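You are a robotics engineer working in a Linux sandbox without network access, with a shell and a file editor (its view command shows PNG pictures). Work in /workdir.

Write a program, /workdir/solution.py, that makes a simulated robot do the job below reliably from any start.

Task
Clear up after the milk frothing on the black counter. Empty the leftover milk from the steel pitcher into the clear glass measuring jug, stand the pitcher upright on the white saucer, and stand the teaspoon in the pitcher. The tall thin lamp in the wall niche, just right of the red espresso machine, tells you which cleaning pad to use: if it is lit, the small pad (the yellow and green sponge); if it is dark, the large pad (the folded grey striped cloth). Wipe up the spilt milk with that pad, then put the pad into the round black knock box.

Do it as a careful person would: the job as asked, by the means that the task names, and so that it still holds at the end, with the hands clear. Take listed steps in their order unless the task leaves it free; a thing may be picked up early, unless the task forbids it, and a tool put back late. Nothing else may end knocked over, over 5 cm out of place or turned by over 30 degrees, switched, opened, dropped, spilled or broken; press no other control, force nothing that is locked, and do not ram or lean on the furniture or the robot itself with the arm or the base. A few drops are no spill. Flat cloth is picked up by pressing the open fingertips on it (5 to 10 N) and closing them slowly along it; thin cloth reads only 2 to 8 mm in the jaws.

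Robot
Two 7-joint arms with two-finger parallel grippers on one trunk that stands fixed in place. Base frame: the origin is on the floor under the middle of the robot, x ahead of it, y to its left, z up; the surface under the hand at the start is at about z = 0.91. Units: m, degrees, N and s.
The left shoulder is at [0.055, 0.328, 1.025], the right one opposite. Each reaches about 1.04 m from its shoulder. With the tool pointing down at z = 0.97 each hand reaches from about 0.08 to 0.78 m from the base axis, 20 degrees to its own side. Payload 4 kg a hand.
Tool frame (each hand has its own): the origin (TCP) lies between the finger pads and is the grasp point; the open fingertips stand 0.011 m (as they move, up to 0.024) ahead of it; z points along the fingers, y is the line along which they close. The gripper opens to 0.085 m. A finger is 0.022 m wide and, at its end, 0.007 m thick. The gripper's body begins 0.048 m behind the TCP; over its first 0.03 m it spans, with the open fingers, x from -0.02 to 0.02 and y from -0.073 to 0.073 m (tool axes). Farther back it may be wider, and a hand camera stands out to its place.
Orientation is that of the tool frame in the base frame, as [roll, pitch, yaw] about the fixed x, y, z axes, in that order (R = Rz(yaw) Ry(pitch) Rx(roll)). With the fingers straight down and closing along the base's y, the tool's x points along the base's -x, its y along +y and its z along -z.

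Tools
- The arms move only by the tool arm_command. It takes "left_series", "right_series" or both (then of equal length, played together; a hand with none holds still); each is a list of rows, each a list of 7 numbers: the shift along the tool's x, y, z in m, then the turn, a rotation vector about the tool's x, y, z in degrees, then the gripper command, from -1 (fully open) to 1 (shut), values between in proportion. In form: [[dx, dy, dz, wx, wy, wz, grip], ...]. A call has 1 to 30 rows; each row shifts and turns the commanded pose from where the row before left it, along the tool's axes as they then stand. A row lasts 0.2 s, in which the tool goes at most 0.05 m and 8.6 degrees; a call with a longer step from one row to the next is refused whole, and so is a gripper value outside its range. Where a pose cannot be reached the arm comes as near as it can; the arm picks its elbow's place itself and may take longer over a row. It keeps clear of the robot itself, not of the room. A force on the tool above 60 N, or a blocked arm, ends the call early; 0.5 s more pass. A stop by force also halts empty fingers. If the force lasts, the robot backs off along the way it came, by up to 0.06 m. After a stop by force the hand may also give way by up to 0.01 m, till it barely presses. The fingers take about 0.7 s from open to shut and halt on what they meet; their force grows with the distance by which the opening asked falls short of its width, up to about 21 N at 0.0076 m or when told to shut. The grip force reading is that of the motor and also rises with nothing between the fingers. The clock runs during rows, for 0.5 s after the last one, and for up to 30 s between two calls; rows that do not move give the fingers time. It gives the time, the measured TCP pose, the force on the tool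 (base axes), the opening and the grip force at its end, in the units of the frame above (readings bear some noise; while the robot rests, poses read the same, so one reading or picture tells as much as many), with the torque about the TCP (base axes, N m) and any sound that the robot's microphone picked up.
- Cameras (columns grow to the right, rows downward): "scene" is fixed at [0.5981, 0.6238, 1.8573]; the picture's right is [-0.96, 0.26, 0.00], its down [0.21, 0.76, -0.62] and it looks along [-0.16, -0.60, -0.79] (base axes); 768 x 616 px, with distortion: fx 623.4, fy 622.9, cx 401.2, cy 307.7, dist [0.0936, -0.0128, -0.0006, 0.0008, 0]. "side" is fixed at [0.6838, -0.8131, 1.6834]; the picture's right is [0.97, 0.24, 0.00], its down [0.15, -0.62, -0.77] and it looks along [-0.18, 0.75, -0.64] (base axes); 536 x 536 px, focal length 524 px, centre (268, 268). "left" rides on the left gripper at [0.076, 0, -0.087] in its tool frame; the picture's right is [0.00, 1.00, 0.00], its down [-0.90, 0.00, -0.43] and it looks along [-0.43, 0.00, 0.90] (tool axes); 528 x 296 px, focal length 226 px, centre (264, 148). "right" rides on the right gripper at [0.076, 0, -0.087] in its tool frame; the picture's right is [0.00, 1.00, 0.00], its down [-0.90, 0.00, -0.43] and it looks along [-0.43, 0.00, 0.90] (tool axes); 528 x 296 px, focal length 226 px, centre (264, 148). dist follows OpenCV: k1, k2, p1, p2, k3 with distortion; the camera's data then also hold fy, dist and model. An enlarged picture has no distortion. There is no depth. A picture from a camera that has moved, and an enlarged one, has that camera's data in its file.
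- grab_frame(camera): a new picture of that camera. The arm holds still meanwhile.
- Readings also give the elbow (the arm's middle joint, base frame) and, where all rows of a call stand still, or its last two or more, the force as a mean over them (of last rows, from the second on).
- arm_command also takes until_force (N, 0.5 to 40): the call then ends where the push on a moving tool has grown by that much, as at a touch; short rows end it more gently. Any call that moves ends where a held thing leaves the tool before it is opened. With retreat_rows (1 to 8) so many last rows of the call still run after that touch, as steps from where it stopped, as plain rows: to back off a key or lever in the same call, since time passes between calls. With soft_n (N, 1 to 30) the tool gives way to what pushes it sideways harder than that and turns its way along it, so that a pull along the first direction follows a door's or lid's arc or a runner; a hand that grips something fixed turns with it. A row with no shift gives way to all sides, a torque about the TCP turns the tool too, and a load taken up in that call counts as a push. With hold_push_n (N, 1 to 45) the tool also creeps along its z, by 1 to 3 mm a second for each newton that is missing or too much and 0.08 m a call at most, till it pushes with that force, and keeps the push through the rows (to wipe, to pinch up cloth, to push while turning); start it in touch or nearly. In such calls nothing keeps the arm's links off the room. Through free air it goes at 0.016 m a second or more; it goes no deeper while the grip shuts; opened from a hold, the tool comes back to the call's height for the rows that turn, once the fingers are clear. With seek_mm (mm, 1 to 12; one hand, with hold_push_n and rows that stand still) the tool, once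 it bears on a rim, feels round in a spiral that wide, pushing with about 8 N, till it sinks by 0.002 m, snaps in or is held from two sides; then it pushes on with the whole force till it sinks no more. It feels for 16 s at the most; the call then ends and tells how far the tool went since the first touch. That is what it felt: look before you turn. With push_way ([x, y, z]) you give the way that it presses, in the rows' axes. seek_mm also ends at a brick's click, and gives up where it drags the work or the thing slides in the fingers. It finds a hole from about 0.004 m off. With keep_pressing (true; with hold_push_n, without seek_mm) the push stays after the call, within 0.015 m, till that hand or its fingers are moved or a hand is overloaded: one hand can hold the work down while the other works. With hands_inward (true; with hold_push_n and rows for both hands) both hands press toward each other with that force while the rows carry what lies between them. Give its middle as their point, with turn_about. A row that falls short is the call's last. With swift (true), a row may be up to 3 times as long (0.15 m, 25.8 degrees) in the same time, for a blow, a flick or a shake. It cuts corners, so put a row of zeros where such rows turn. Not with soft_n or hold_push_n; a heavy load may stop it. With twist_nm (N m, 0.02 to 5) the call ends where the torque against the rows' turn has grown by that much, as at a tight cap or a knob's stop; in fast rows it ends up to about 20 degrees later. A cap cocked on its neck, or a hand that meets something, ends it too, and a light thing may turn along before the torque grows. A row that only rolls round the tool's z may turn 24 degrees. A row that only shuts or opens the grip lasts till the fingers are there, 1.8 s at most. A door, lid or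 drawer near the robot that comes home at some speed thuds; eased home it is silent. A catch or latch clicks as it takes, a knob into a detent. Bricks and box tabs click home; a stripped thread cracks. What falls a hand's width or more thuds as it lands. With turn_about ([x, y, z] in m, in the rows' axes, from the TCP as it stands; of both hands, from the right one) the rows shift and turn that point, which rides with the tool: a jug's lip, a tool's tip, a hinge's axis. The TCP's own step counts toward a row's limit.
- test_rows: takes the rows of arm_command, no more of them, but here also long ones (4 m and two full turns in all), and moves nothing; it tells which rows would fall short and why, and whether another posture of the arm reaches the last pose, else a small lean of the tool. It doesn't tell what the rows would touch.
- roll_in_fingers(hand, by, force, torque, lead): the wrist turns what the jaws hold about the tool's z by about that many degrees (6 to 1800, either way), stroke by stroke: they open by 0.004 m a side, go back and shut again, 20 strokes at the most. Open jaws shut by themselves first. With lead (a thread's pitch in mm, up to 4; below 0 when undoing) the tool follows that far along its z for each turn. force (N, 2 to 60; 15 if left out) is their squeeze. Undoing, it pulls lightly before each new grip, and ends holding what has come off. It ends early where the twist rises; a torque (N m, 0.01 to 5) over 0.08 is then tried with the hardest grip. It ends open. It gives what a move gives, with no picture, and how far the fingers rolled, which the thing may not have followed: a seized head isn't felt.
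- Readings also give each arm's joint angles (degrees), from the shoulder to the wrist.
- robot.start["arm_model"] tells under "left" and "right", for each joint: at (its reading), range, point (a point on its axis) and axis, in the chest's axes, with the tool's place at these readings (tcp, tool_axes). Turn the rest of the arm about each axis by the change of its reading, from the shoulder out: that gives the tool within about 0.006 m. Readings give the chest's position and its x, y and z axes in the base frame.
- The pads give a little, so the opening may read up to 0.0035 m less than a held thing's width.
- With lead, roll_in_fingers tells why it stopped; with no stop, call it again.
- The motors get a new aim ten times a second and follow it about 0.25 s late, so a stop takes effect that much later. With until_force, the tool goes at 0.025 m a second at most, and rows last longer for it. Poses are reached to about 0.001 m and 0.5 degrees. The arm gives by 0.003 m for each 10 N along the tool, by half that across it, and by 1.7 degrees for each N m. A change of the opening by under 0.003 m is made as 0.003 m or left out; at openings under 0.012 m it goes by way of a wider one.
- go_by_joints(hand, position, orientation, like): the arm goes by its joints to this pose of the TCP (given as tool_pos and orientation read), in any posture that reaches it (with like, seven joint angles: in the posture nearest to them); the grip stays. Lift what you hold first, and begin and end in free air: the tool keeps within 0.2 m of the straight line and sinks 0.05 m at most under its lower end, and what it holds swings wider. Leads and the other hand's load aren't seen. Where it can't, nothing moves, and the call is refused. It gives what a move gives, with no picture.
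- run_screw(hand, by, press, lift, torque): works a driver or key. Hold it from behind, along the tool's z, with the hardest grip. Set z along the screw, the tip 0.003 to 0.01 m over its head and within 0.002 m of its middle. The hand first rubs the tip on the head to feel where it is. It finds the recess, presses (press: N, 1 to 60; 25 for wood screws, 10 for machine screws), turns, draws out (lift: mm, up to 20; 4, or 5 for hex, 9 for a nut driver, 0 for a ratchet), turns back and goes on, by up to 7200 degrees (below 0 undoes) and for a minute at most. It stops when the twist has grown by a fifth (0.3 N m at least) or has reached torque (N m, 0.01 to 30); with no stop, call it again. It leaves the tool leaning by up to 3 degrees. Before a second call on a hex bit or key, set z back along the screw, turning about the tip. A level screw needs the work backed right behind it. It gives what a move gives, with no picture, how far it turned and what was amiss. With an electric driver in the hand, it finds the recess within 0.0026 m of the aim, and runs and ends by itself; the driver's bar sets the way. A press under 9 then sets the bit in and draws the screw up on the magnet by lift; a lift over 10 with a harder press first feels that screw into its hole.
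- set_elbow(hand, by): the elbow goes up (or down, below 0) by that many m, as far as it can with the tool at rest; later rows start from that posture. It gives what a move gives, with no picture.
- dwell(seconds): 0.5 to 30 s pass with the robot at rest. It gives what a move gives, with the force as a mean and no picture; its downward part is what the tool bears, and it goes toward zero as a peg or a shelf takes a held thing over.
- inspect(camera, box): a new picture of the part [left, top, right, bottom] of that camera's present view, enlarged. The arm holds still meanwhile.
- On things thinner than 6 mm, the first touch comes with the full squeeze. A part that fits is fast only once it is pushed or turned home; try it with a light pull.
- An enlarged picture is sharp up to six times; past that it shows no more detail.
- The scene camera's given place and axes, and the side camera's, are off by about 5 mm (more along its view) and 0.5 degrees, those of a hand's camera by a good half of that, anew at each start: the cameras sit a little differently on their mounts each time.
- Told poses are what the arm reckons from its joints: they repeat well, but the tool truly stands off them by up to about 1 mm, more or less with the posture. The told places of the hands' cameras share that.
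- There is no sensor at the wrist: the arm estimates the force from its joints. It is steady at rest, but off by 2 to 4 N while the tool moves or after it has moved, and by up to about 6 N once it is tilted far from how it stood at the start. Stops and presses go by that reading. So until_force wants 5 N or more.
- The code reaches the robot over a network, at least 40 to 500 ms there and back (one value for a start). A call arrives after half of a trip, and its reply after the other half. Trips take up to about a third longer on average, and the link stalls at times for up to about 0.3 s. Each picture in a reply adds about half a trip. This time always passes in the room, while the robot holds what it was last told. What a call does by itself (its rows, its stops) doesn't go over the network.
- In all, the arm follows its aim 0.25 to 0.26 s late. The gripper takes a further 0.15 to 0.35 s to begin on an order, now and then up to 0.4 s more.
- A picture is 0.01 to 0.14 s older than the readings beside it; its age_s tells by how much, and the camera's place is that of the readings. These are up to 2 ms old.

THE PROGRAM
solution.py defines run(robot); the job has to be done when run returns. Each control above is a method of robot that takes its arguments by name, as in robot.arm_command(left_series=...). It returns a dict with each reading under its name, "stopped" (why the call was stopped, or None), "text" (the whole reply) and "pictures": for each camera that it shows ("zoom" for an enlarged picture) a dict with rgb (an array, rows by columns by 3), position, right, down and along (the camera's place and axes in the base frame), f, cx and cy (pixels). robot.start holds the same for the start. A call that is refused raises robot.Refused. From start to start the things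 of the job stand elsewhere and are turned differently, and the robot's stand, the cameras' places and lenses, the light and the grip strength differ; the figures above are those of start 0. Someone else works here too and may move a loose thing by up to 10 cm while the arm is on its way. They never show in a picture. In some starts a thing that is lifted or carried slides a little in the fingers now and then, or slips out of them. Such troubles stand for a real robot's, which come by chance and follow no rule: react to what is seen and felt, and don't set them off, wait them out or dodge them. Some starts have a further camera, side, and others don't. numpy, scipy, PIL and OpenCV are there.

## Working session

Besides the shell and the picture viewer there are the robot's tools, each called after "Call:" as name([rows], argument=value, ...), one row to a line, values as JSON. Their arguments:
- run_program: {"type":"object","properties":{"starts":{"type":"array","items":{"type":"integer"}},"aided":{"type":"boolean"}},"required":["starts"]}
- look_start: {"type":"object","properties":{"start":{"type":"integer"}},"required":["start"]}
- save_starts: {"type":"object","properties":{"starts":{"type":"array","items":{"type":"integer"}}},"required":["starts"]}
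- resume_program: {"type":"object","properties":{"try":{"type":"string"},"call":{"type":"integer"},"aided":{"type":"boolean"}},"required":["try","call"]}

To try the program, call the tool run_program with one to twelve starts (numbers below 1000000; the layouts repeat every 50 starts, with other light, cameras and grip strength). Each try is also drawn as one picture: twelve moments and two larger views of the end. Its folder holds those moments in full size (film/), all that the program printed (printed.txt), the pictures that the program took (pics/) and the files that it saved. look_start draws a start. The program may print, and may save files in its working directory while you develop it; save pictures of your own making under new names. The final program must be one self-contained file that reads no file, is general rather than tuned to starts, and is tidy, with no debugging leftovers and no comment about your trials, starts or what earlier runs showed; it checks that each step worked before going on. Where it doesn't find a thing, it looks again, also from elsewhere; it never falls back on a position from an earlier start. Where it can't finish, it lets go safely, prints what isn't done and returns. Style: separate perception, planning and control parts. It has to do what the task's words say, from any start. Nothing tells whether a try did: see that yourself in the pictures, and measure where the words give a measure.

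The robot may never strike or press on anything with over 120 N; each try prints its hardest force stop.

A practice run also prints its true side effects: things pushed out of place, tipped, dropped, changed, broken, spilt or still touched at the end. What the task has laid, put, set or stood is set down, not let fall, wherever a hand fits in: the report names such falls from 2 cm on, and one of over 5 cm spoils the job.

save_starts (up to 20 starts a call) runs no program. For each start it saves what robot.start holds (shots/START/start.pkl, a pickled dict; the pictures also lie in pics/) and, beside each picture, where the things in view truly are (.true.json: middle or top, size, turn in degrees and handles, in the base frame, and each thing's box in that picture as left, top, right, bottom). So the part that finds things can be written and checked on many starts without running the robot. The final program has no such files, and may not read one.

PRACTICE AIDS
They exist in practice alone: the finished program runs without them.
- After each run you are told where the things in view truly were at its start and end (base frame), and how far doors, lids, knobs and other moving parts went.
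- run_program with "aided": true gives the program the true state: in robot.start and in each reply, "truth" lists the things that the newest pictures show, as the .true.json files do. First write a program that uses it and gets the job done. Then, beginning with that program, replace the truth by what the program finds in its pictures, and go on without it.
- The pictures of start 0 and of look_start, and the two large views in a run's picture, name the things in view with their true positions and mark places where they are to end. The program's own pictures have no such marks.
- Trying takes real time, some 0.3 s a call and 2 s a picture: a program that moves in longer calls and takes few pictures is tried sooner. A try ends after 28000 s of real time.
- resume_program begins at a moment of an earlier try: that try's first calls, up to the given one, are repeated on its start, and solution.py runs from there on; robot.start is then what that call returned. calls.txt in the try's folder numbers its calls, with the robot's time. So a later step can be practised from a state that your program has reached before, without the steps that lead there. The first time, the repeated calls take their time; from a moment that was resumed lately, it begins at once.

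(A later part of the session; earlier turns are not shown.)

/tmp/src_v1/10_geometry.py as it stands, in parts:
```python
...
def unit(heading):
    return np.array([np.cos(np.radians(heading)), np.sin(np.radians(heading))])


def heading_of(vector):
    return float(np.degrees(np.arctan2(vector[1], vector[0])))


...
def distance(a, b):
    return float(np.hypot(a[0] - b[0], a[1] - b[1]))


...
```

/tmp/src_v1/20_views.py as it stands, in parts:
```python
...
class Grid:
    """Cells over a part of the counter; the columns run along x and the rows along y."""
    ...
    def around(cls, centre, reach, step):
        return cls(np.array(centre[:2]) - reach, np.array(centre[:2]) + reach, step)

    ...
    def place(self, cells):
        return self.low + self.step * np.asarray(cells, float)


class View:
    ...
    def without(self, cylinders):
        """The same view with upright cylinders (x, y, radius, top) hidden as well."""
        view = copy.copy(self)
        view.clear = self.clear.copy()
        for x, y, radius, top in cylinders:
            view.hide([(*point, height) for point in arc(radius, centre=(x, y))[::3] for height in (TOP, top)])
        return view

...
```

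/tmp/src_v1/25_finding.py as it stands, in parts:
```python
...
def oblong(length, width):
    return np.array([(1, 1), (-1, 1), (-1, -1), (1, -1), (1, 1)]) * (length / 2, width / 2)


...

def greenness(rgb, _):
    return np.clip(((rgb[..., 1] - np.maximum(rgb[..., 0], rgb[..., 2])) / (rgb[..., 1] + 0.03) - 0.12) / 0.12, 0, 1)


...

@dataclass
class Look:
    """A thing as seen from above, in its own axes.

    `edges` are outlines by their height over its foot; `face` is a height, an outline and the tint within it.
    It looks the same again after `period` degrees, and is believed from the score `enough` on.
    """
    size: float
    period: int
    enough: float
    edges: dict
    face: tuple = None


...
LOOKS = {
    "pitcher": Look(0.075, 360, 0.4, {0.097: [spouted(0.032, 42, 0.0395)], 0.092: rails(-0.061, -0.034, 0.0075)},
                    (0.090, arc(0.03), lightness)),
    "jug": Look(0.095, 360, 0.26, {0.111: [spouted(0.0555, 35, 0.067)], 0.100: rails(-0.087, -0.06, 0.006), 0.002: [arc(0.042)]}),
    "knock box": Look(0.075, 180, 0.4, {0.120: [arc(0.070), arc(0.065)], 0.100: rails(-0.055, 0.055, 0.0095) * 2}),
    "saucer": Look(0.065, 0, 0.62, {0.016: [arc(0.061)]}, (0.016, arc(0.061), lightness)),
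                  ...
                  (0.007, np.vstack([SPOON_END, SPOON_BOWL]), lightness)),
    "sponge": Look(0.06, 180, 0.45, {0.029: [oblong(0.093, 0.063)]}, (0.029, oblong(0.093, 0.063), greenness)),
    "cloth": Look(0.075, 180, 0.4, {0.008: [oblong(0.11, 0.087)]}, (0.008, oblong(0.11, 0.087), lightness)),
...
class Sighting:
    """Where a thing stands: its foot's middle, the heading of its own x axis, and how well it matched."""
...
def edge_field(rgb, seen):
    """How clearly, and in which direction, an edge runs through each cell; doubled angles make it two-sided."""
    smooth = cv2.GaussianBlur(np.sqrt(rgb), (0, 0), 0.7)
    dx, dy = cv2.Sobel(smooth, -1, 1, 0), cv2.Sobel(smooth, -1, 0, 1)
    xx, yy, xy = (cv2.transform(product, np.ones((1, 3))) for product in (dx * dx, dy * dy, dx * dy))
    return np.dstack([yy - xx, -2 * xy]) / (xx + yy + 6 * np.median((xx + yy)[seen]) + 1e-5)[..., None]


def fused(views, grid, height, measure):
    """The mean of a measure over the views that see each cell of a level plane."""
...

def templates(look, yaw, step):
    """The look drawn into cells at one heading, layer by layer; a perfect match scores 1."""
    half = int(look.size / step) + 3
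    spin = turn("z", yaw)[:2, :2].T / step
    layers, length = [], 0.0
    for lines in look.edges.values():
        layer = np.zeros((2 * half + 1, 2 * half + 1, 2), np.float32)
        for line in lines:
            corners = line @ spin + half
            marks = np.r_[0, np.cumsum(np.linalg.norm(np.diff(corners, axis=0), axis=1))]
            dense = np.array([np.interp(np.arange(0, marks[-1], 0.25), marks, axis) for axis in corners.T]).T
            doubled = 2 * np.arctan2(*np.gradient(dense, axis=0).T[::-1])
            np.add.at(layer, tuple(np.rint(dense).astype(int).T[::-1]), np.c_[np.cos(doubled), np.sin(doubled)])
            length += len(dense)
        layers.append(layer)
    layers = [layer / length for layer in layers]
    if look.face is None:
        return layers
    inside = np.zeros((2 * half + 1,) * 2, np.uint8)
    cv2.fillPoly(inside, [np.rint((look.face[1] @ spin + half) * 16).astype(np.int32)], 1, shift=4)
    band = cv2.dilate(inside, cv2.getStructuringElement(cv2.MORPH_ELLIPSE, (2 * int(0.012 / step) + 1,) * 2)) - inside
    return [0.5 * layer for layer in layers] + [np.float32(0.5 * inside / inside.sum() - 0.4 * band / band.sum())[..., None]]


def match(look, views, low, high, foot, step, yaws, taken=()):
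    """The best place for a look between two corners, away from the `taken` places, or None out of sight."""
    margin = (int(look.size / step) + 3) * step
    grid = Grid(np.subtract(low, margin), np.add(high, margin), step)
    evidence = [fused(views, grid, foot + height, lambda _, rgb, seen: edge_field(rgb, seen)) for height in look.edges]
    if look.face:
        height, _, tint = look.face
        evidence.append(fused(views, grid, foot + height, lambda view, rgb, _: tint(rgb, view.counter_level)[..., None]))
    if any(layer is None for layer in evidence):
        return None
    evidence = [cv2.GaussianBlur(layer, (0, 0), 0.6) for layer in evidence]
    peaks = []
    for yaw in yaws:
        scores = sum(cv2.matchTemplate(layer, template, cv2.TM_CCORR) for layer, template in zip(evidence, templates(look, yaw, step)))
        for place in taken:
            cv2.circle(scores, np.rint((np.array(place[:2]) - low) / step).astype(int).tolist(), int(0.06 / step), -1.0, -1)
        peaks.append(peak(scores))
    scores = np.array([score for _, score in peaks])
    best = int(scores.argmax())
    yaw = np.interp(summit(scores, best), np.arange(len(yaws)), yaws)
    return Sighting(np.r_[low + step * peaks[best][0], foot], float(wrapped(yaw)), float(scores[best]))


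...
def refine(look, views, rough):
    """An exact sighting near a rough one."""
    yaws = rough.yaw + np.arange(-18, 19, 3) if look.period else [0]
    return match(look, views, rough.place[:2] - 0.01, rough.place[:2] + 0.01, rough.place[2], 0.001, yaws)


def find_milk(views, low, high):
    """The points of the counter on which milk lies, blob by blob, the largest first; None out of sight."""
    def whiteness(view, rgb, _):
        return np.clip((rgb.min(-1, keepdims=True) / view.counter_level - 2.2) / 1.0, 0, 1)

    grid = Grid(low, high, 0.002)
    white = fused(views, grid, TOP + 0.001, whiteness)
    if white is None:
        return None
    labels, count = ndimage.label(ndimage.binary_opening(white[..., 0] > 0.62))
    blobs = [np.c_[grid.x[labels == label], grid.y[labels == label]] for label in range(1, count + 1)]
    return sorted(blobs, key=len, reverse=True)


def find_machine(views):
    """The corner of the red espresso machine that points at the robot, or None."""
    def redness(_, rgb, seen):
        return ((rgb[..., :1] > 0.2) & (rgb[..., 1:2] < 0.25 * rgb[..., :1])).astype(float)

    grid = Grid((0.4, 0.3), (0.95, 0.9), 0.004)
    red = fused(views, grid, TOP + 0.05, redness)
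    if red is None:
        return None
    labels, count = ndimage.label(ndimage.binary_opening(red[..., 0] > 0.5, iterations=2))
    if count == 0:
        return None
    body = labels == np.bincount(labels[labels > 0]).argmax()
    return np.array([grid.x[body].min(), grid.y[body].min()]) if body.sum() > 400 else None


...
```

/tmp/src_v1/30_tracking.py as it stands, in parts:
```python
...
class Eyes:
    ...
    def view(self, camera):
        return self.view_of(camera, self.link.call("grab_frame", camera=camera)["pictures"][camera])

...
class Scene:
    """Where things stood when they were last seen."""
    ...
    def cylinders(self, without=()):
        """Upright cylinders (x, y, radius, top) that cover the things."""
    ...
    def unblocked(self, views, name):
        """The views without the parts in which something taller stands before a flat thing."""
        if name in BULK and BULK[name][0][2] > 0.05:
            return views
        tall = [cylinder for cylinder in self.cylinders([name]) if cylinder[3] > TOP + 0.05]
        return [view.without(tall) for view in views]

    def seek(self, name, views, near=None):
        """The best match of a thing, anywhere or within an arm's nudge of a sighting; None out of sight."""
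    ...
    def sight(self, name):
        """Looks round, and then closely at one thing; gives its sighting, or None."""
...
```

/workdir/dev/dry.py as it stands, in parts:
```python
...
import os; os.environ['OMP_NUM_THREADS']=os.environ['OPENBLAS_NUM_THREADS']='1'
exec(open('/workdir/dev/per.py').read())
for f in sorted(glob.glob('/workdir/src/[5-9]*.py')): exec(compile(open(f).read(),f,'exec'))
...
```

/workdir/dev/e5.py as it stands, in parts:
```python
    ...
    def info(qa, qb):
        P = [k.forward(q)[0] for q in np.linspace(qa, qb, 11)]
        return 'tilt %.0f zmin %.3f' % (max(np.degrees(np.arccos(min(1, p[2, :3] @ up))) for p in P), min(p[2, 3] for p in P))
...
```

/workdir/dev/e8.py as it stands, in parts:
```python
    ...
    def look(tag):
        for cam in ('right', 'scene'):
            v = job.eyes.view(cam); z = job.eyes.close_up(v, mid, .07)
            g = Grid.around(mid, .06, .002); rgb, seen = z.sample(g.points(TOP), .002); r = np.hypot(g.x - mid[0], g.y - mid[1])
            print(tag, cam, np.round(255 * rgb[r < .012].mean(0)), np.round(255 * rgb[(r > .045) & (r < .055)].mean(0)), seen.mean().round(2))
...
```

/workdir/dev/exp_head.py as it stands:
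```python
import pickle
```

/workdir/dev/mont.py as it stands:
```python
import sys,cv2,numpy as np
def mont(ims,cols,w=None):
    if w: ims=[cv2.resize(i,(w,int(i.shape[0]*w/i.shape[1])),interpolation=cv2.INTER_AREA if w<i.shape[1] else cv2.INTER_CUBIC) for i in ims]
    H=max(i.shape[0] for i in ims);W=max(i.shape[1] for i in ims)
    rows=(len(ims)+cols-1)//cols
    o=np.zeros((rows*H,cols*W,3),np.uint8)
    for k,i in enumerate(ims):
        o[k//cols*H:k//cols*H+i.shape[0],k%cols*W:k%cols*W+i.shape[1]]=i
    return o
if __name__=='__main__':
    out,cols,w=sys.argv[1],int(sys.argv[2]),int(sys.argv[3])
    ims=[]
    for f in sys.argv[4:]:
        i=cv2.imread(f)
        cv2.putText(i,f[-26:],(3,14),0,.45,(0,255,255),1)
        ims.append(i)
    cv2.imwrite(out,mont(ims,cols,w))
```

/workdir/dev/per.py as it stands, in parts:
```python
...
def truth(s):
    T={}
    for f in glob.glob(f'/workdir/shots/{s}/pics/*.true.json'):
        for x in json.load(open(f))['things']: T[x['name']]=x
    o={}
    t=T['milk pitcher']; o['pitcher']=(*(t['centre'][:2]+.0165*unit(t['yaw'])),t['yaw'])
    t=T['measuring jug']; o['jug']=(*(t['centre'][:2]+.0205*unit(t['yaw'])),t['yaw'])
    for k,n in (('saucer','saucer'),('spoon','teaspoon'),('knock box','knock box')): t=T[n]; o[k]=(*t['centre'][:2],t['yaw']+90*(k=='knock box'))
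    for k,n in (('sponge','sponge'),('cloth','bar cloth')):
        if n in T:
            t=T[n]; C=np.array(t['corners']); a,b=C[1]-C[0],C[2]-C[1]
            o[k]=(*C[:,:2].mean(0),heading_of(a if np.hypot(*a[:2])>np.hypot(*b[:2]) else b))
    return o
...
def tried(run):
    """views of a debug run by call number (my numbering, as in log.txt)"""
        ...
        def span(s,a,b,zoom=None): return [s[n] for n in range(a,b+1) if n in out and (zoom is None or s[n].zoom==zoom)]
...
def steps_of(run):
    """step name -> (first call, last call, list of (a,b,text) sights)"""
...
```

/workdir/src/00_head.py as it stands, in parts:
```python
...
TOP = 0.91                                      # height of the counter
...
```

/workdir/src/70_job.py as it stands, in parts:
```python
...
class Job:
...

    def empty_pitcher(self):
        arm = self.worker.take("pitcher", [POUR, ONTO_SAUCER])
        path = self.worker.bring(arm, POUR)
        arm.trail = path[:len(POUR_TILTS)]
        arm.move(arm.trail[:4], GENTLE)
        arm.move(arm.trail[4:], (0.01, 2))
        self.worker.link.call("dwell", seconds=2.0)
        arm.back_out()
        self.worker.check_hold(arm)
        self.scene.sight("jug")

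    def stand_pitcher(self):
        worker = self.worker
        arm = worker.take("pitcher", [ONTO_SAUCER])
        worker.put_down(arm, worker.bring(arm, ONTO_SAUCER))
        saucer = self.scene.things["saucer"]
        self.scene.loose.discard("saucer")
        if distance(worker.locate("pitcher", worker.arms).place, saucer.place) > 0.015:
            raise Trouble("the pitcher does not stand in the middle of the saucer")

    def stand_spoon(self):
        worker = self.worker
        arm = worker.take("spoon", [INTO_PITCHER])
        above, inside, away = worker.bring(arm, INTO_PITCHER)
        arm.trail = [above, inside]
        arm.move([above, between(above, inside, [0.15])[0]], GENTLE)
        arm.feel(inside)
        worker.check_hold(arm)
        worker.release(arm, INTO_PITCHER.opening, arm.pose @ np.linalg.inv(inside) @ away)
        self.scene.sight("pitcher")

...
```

```bash
cd /workdir && cp -r src /tmp/src_v2 && python3 - <<'E'
import re
p='src/25_finding.py'; s=open(p).read()
s=s.replace('''@dataclass
class Look:''','''def whiteness(rgb, counter_level):
    return np.clip(rgb.min(-1) / counter_level - 2.2, 0, 1)


@dataclass
class Look:''')
s=s.replace("`face` is a height, an outline and the tint within it.","`face` is a height, an outline and the tints it may have.")
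s=s.replace('''(0.029, oblong(0.093, 0.063), greenness)),''','''(0.029, oblong(0.093, 0.063), greenness, yellowness)),''')
s=s.replace('''    evidence = [fused(views, grid, foot + height, lambda _, rgb, seen: edge_field(rgb, seen)) for height in look.edges]
    if look.face:
        height, _, tint = look.face
        evidence.append(fused(views, grid, foot + height, lambda view, rgb, _: tint(rgb, view.counter_level)[..., None]))
    if any(layer is None for layer in evidence):
        return None
    evidence = [cv2.GaussianBlur(layer, (0, 0), 0.6) for layer in evidence]
    peaks = []
    for yaw in yaws:
        scores = sum(cv2.matchTemplate(layer, template, cv2.TM_CCORR) for layer, template in zip(evidence, templates(look, yaw, step)))
''','''    edges = [fused(views, grid, foot + height, lambda _, rgb, seen: edge_field(rgb, seen)) for height in look.edges]
    faces = [tinted(views, grid, foot + look.face[0], tint) for tint in look.face[2:]]
    if any(layer is None for layer in edges + faces):
        return None
    edges, faces = ([cv2.GaussianBlur(layer, (0, 0), 0.6) for layer in layers] for layers in (edges, faces))
    peaks = []
    for yaw in yaws:
        drawn = templates(look, yaw, step)
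        scores = sum(cv2.matchTemplate(layer, template, cv2.TM_CCORR) for layer, template in zip(edges, drawn))
        if faces:
            scores += np.max([cv2.matchTemplate(layer, drawn[-1], cv2.TM_CCORR) for layer in faces], axis=0)
''')
s=s.replace("    face: tuple = None\n","    face: tuple = ()\n").replace("    if look.face is None:\n","    if not look.face:\n")
s=s.replace('''def templates(look''','''def tinted(views, grid, height, tint):
    """How much of a tint the views show in each cell of a level plane; None out of sight."""
    layer = fused(views, grid, height, lambda view, rgb, _: tint(rgb, view.counter_level)[..., None])
    return None if layer is None else layer[..., 0]


def tint_share(views, tint, centre, radius):
    """The largest share of a level disc that one of the views shows in a tint."""
    grid = Grid.around(centre, radius, 0.002)
    disc = np.hypot(grid.x - centre[0], grid.y - centre[1]) <= radius
    layers = [tinted([view], grid, centre[2], tint) for view in views]
    return max((layer[disc].mean() for layer in layers if layer is not None), default=0.0)


def templates(look''')
s=s.replace('''    def whiteness(view, rgb, _):
        return np.clip((rgb.min(-1, keepdims=True) / view.counter_level - 2.2) / 1.0, 0, 1)

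    grid = Grid(low, high, 0.002)
    white = fused(views, grid, TOP + 0.001, whiteness)
''','''    grid = Grid(low, high, 0.002)
    white = tinted(views, grid, TOP + 0.001, whiteness)
''').replace("binary_opening(white[..., 0] > 0.62)","binary_opening(white > 0.62)")
s=s.replace('''    def redness(_, rgb, seen):
        return ((rgb[..., :1] > 0.2) & (rgb[..., 1:2] < 0.25 * rgb[..., :1])).astype(float)

    grid = Grid((0.4, 0.3), (0.95, 0.9), 0.004)
    red = fused(views, grid, TOP + 0.05, redness)
''','''    grid = Grid((0.4, 0.3), (0.95, 0.9), 0.004)
    red = tinted(views, grid, TOP + 0.05, redness)
''').replace("binary_opening(red[..., 0] > 0.5","binary_opening(red > 0.5")
s=s.replace('''def greenness(rgb''','''def redness(rgb, _):
    return 1.0 * (rgb[..., 0] > 0.2) * (rgb[..., 1] < 0.25 * rgb[..., 0])


def greenness(rgb''')
open(p,'w').write(s)
E
cat > /tmp/a.py <<'E'
exec(open('/workdir/dev/per.py').read())
def scene_at(v):
    sc=Scene(None); sc.things={k:Sighting(p,y,.5) for k,(p,y) in v.info['things'].items()}; sc.spill=v.info['spill']; return sc
for s in (0,1,2,3,6,7,9,12,21):
    V=tried(f'024_start{s}'); S=steps_of(f'024_start{s}'); o=[str(s)]
    js=[x for x in S['empty_pitcher'][2] if x[2].startswith('jug')]
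    for a,b,_ in (js[-2],js[-1]):
        vs=V.span(a,b,True); p=vs[0].info['things']['jug'][0]
        o.append('jug %.2f/%.2f'%tuple(tint_share(vs,t,p+(0,0,.012),.03) for t in (whiteness,lightness)))
    a,b,_=S['stand_pitcher'][2][-1]; vs=V.span(a,b,False); sc=scene_at(vs[0]); k=sc.things['saucer']
    f=sc.seek('saucer',vs,k); z=refine(LOOKS['saucer'],sc.unblocked(V.span(a,b,True),'saucer'),f); z2=refine(LOOKS['saucer'],V.span(a,b,True),f)
    o.append('saucer %.2f %.0fmm z %.2f %.0fmm unmasked %.2f %.0f'%(f.score,1e3*distance(f.place,k.place),z.score,1e3*distance(z.place,k.place),z2.score,1e3*distance(z2.place,k.place)))
    a,b,_=S['stand_spoon'][2][-1]; vs=V.span(a,b,False); sc=scene_at(vs[0]); f=sc.seek('spoon',vs); o.append('spoon %.2f'%f.score)
    b=S['wipe_up'][1]; vs=V.span(b-7,b); sc=scene_at(vs[-1]); m=sc.spill.mean(0)
    for zoom in (False,True):
        bl=find_milk([v.without(sc.cylinders(['spill'])) for v in vs if v.zoom==zoom],m-.09,m+.09); o.append('milk %s'%[len(x) for x in bl][:3])
    bs=[x for x in S['bin_pad'][2] if x[2].startswith('knock')]
    for a,b,_ in (bs[-2],bs[-1]):
        vs=V.span(a,b,True); p=vs[0].info['things']['knock box'][0]; o.append('box %.2f'%tint_share(vs,yellowness,p+(0,0,.095),.062))
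    f=scene_at(vs[0]).seek('sponge',V.span(a,b,False)); o.append('sponge %.2f'%f.score)
    print(*o,sep=' | ',flush=True)
E
python3 /tmp/a.py; grep -h -A1 "until_force" runs/024_start{0,1,3,9,12,21}/log.txt | grep -v "^--" | grep -c stopped; for s in 0 1 3 9 12 21; do awk '/STEP stand_pitcher/,/STEP stand_spoon/' runs/024_start$s/log.txt | grep -E "PLAN.*dsc (10|17|24|30) |until" | cut -c1-100 | tail -2; done
```

```text
0 | jug 0.01/0.06 | jug 0.55/0.68 | saucer 0.49 1mm z 0.49 1mm unmasked 0.70 1 | spoon 0.31 | milk [] | milk [] | box 0.01 | box 0.19 | sponge 0.11
1 | jug 0.06/0.61 | jug 0.87/0.94 | saucer 0.50 2mm z 0.46 1mm unmasked 0.65 1 | spoon 0.32 | milk [] | milk [] | box 0.00 | box 0.17 | sponge 0.10
2 | jug 0.00/0.03 | jug 0.47/0.70 | saucer 0.51 1mm z 0.51 1mm unmasked 0.69 1 | spoon 0.38 | milk [] | milk [] | box 0.00 | box 0.16 | sponge 0.12
3 | jug 0.00/0.19 | jug 0.51/0.66 | saucer 0.56 2mm z 0.57 1mm unmasked 0.72 1 | spoon 0.34 | milk [] | milk [] | box 0.00 | box 0.19 | sponge 0.10
6 | jug 0.00/0.22 | jug 0.99/1.00 | saucer 0.47 1mm z 0.39 2mm unmasked 0.61 2 | spoon 0.33 | milk [] | milk [] | box 0.00 | box 0.16 | sponge 0.11
7 | jug 0.00/0.28 | jug 1.00/1.00 | saucer 0.52 2mm z 0.48 2mm unmasked 0.66 1 | spoon 0.29 | milk [] | milk [] | box 0.01 | box 0.13 | sponge 0.10
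9 | jug 0.00/0.02 | jug 0.21/0.58 | saucer 0.46 0mm z 0.45 1mm unmasked 0.66 1 | spoon 0.30 | milk [] | milk [] | box 0.03 | box 0.16 | sponge 0.12
12 | jug 0.00/0.05 | jug 0.76/0.88 | saucer 0.53 2mm z 0.56 1mm unmasked 0.67 2 | spoon 0.33 | milk [] | milk [] | box 0.03 | box 0.17 | sponge 0.08
21 | jug 0.06/1.00 | jug 1.00/1.00 | saucer 0.49 1mm z 0.46 1mm unmasked 0.67 1 | spoon 0.31 | milk [] | milk [] | box 0.00 | box 0.16 | sponge 0.13
22
  PLAN right cost 0.36/0.00 hd 12 dsc 24 cam 0.9 [ 0.741 -0.371  0.994] [-14  23   0 104  67 -27 -46
#63 118/564 arm r 15 {'until_force': 6.0} [0.7407, -0.3689, 0.9892] F [-1.7, 2.1, 1.8] o 0.0056 19.7
  PLAN left cost 0.56/0.00 hd -59 dsc 10 cam 1.0 [ 0.771 -0.264  0.998] [ 31  57   0  53  74 -30 -60
#73 156/689 arm l 15 {'until_force': 6.0} [0.7705, -0.2639, 0.9889] F [-1.3, 0.8, 5.0] o 0.0056 22.4
  PLAN right cost 0.36/0.00 hd -29 dsc 10 cam 1.0 [ 0.691 -0.29   0.998] [ 27  29   0 110 -69 -61  3
#54 103/414 arm r 15 {'until_force': 6.0} [0.6921, -0.2881, 0.9913] F [3.4, 0.0, -3.3] o 0.0056 35.4
  PLAN left cost 0.36/0.00 hd -46 dsc 10 cam 1.0 [ 0.63  -0.413  0.998] [ 44  58 -30  57 -45 -24  59
#70 132/530 arm l 15 {'until_force': 6.0} [0.6298, -0.413, 0.9945] F [-1.9, -2.0, 1.8] o 0.0058 30.8
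  PLAN left cost 0.47/0.00 hd -29 dsc 10 cam 1.0 [ 0.588 -0.395  0.998] [ 54  58 -30  57 -60 -50  80
#57 122/563 arm l 15 {'until_force': 6.0} [0.5887, -0.3936, 0.9908] F [0.6, 0.9, 1.9] o 0.0055 32.0 
  PLAN right cost 0.35/0.00 hd -29 dsc 10 cam 1.0 [ 0.783 -0.386  0.998] [ 11  35   0 100 -57 -49  3
#75 158/618 arm r 15 {'until_force': 6.0} [0.783, -0.3851, 0.9948] F [1.4, -1.2, 0.1] o 0.0051 19.3 
```

```bash
cd /workdir && cat >> dev/per.py <<'E'
def scene_at(v):
    sc=Scene(None); sc.things={k:Sighting(p,y,.5) for k,(p,y) in v.info['things'].items()}; sc.spill=v.info['spill']; return sc
def true_at(v,name):
    t=v.info['truth'].get({'pitcher':'milk pitcher','jug':'measuring jug','spoon':'teaspoon','cloth':'bar cloth'}.get(name,name))
    if 'corners' in t and name in('sponge','cloth'):
        C=np.array(t['corners']); a,b=C[1]-C[0],C[2]-C[1]; return Sighting(np.r_[C[:,:2].mean(0),TOP],heading_of(a if np.hypot(*a[:2])>np.hypot(*b[:2]) else b),1)
    yaw=t.get('yaw',0); return Sighting(np.r_[np.array(t['centre'][:2])+{'pitcher':.0165,'jug':.0205}.get(name,0)*unit(yaw),t['foot_top_z'][0] if name=='pitcher' else TOP],yaw+90*(name=='knock box'),1)
E
cat > /tmp/a.py <<'E'
exec(open('/workdir/dev/per.py').read())
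import collections; R=collections.defaultdict(list)
for s in (0,1,2,3,4,5,6,7,8,9,12,21):
    V=tried(f'024_start{s}'); S=steps_of(f'024_start{s}')
    for st in S:
        for a,b,txt in S[st][2]:
            name=txt.split()[0].replace('knock','knock box'); z=V.span(a,b,True)
            if 'NONE' in txt or not z or name=='saucer': continue
            look=LOOKS[name]; t=true_at(z[-1],name); z=scene_at(z[0]).unblocked(z,name)
            yaws=t.yaw+np.arange(0,look.period,6); sc=np.array([match(look,z,t.place[:2]-.008,t.place[:2]+.008,t.place[2],.001,[y]).score for y in yaws[::2]])
            key=name+('*' if t.place[2]>.915 else '')+(' sp' if st=='stand_spoon' and name=='pitcher' and (a,b,txt)==S[st][2][-1] else '')
            R[key].append((max(sc[[0,1,-1]])-sc[3:-2].max(),s,a))
for k,v in R.items(): print(k,len(v),[(round(m,3),s,a) for m,s,a in sorted(v)[:4]],'median %.3f'%np.median([x[0] for x in v]))
E
time python3 /tmp/a.py | sed 's/np.float64//g'
```

```text
jug 26 [((0.031), 12, 32), ((0.036), 7, 33), ((0.038), 9, 46), ((0.042), 0, 16)] median 0.064
pitcher 20 [((0.042), 21, 18), ((0.088), 1, 16), ((0.09), 9, 16), ((0.099), 8, 23)] median 0.122
pitcher* 25 [((-0.01), 1, 104), ((-0.004), 7, 93), ((0.023), 6, 136), ((0.027), 2, 134)] median 0.053
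spoon 14 [((0.201), 2, 155), ((0.263), 0, 99), ((0.268), 3, 68), ((0.272), 6, 98)] median 0.284
pitcher* sp 9 [((0.052), 6, 148), ((0.057), 7, 105), ((0.057), 5, 100), ((0.059), 9, 121)] median 0.059
sponge 15 [((0.355), 3, 109), ((0.361), 1, 131), ((0.37), 7, 117), ((0.383), 12, 113)] median 0.392
knock box 18 [((0.077), 0, 164), ((0.078), 12, 137), ((0.078), 9, 157), ((0.087), 21, 153)] median 0.171
real	3m17.887s
user	3m5.521s
sys	0m7.350s
```

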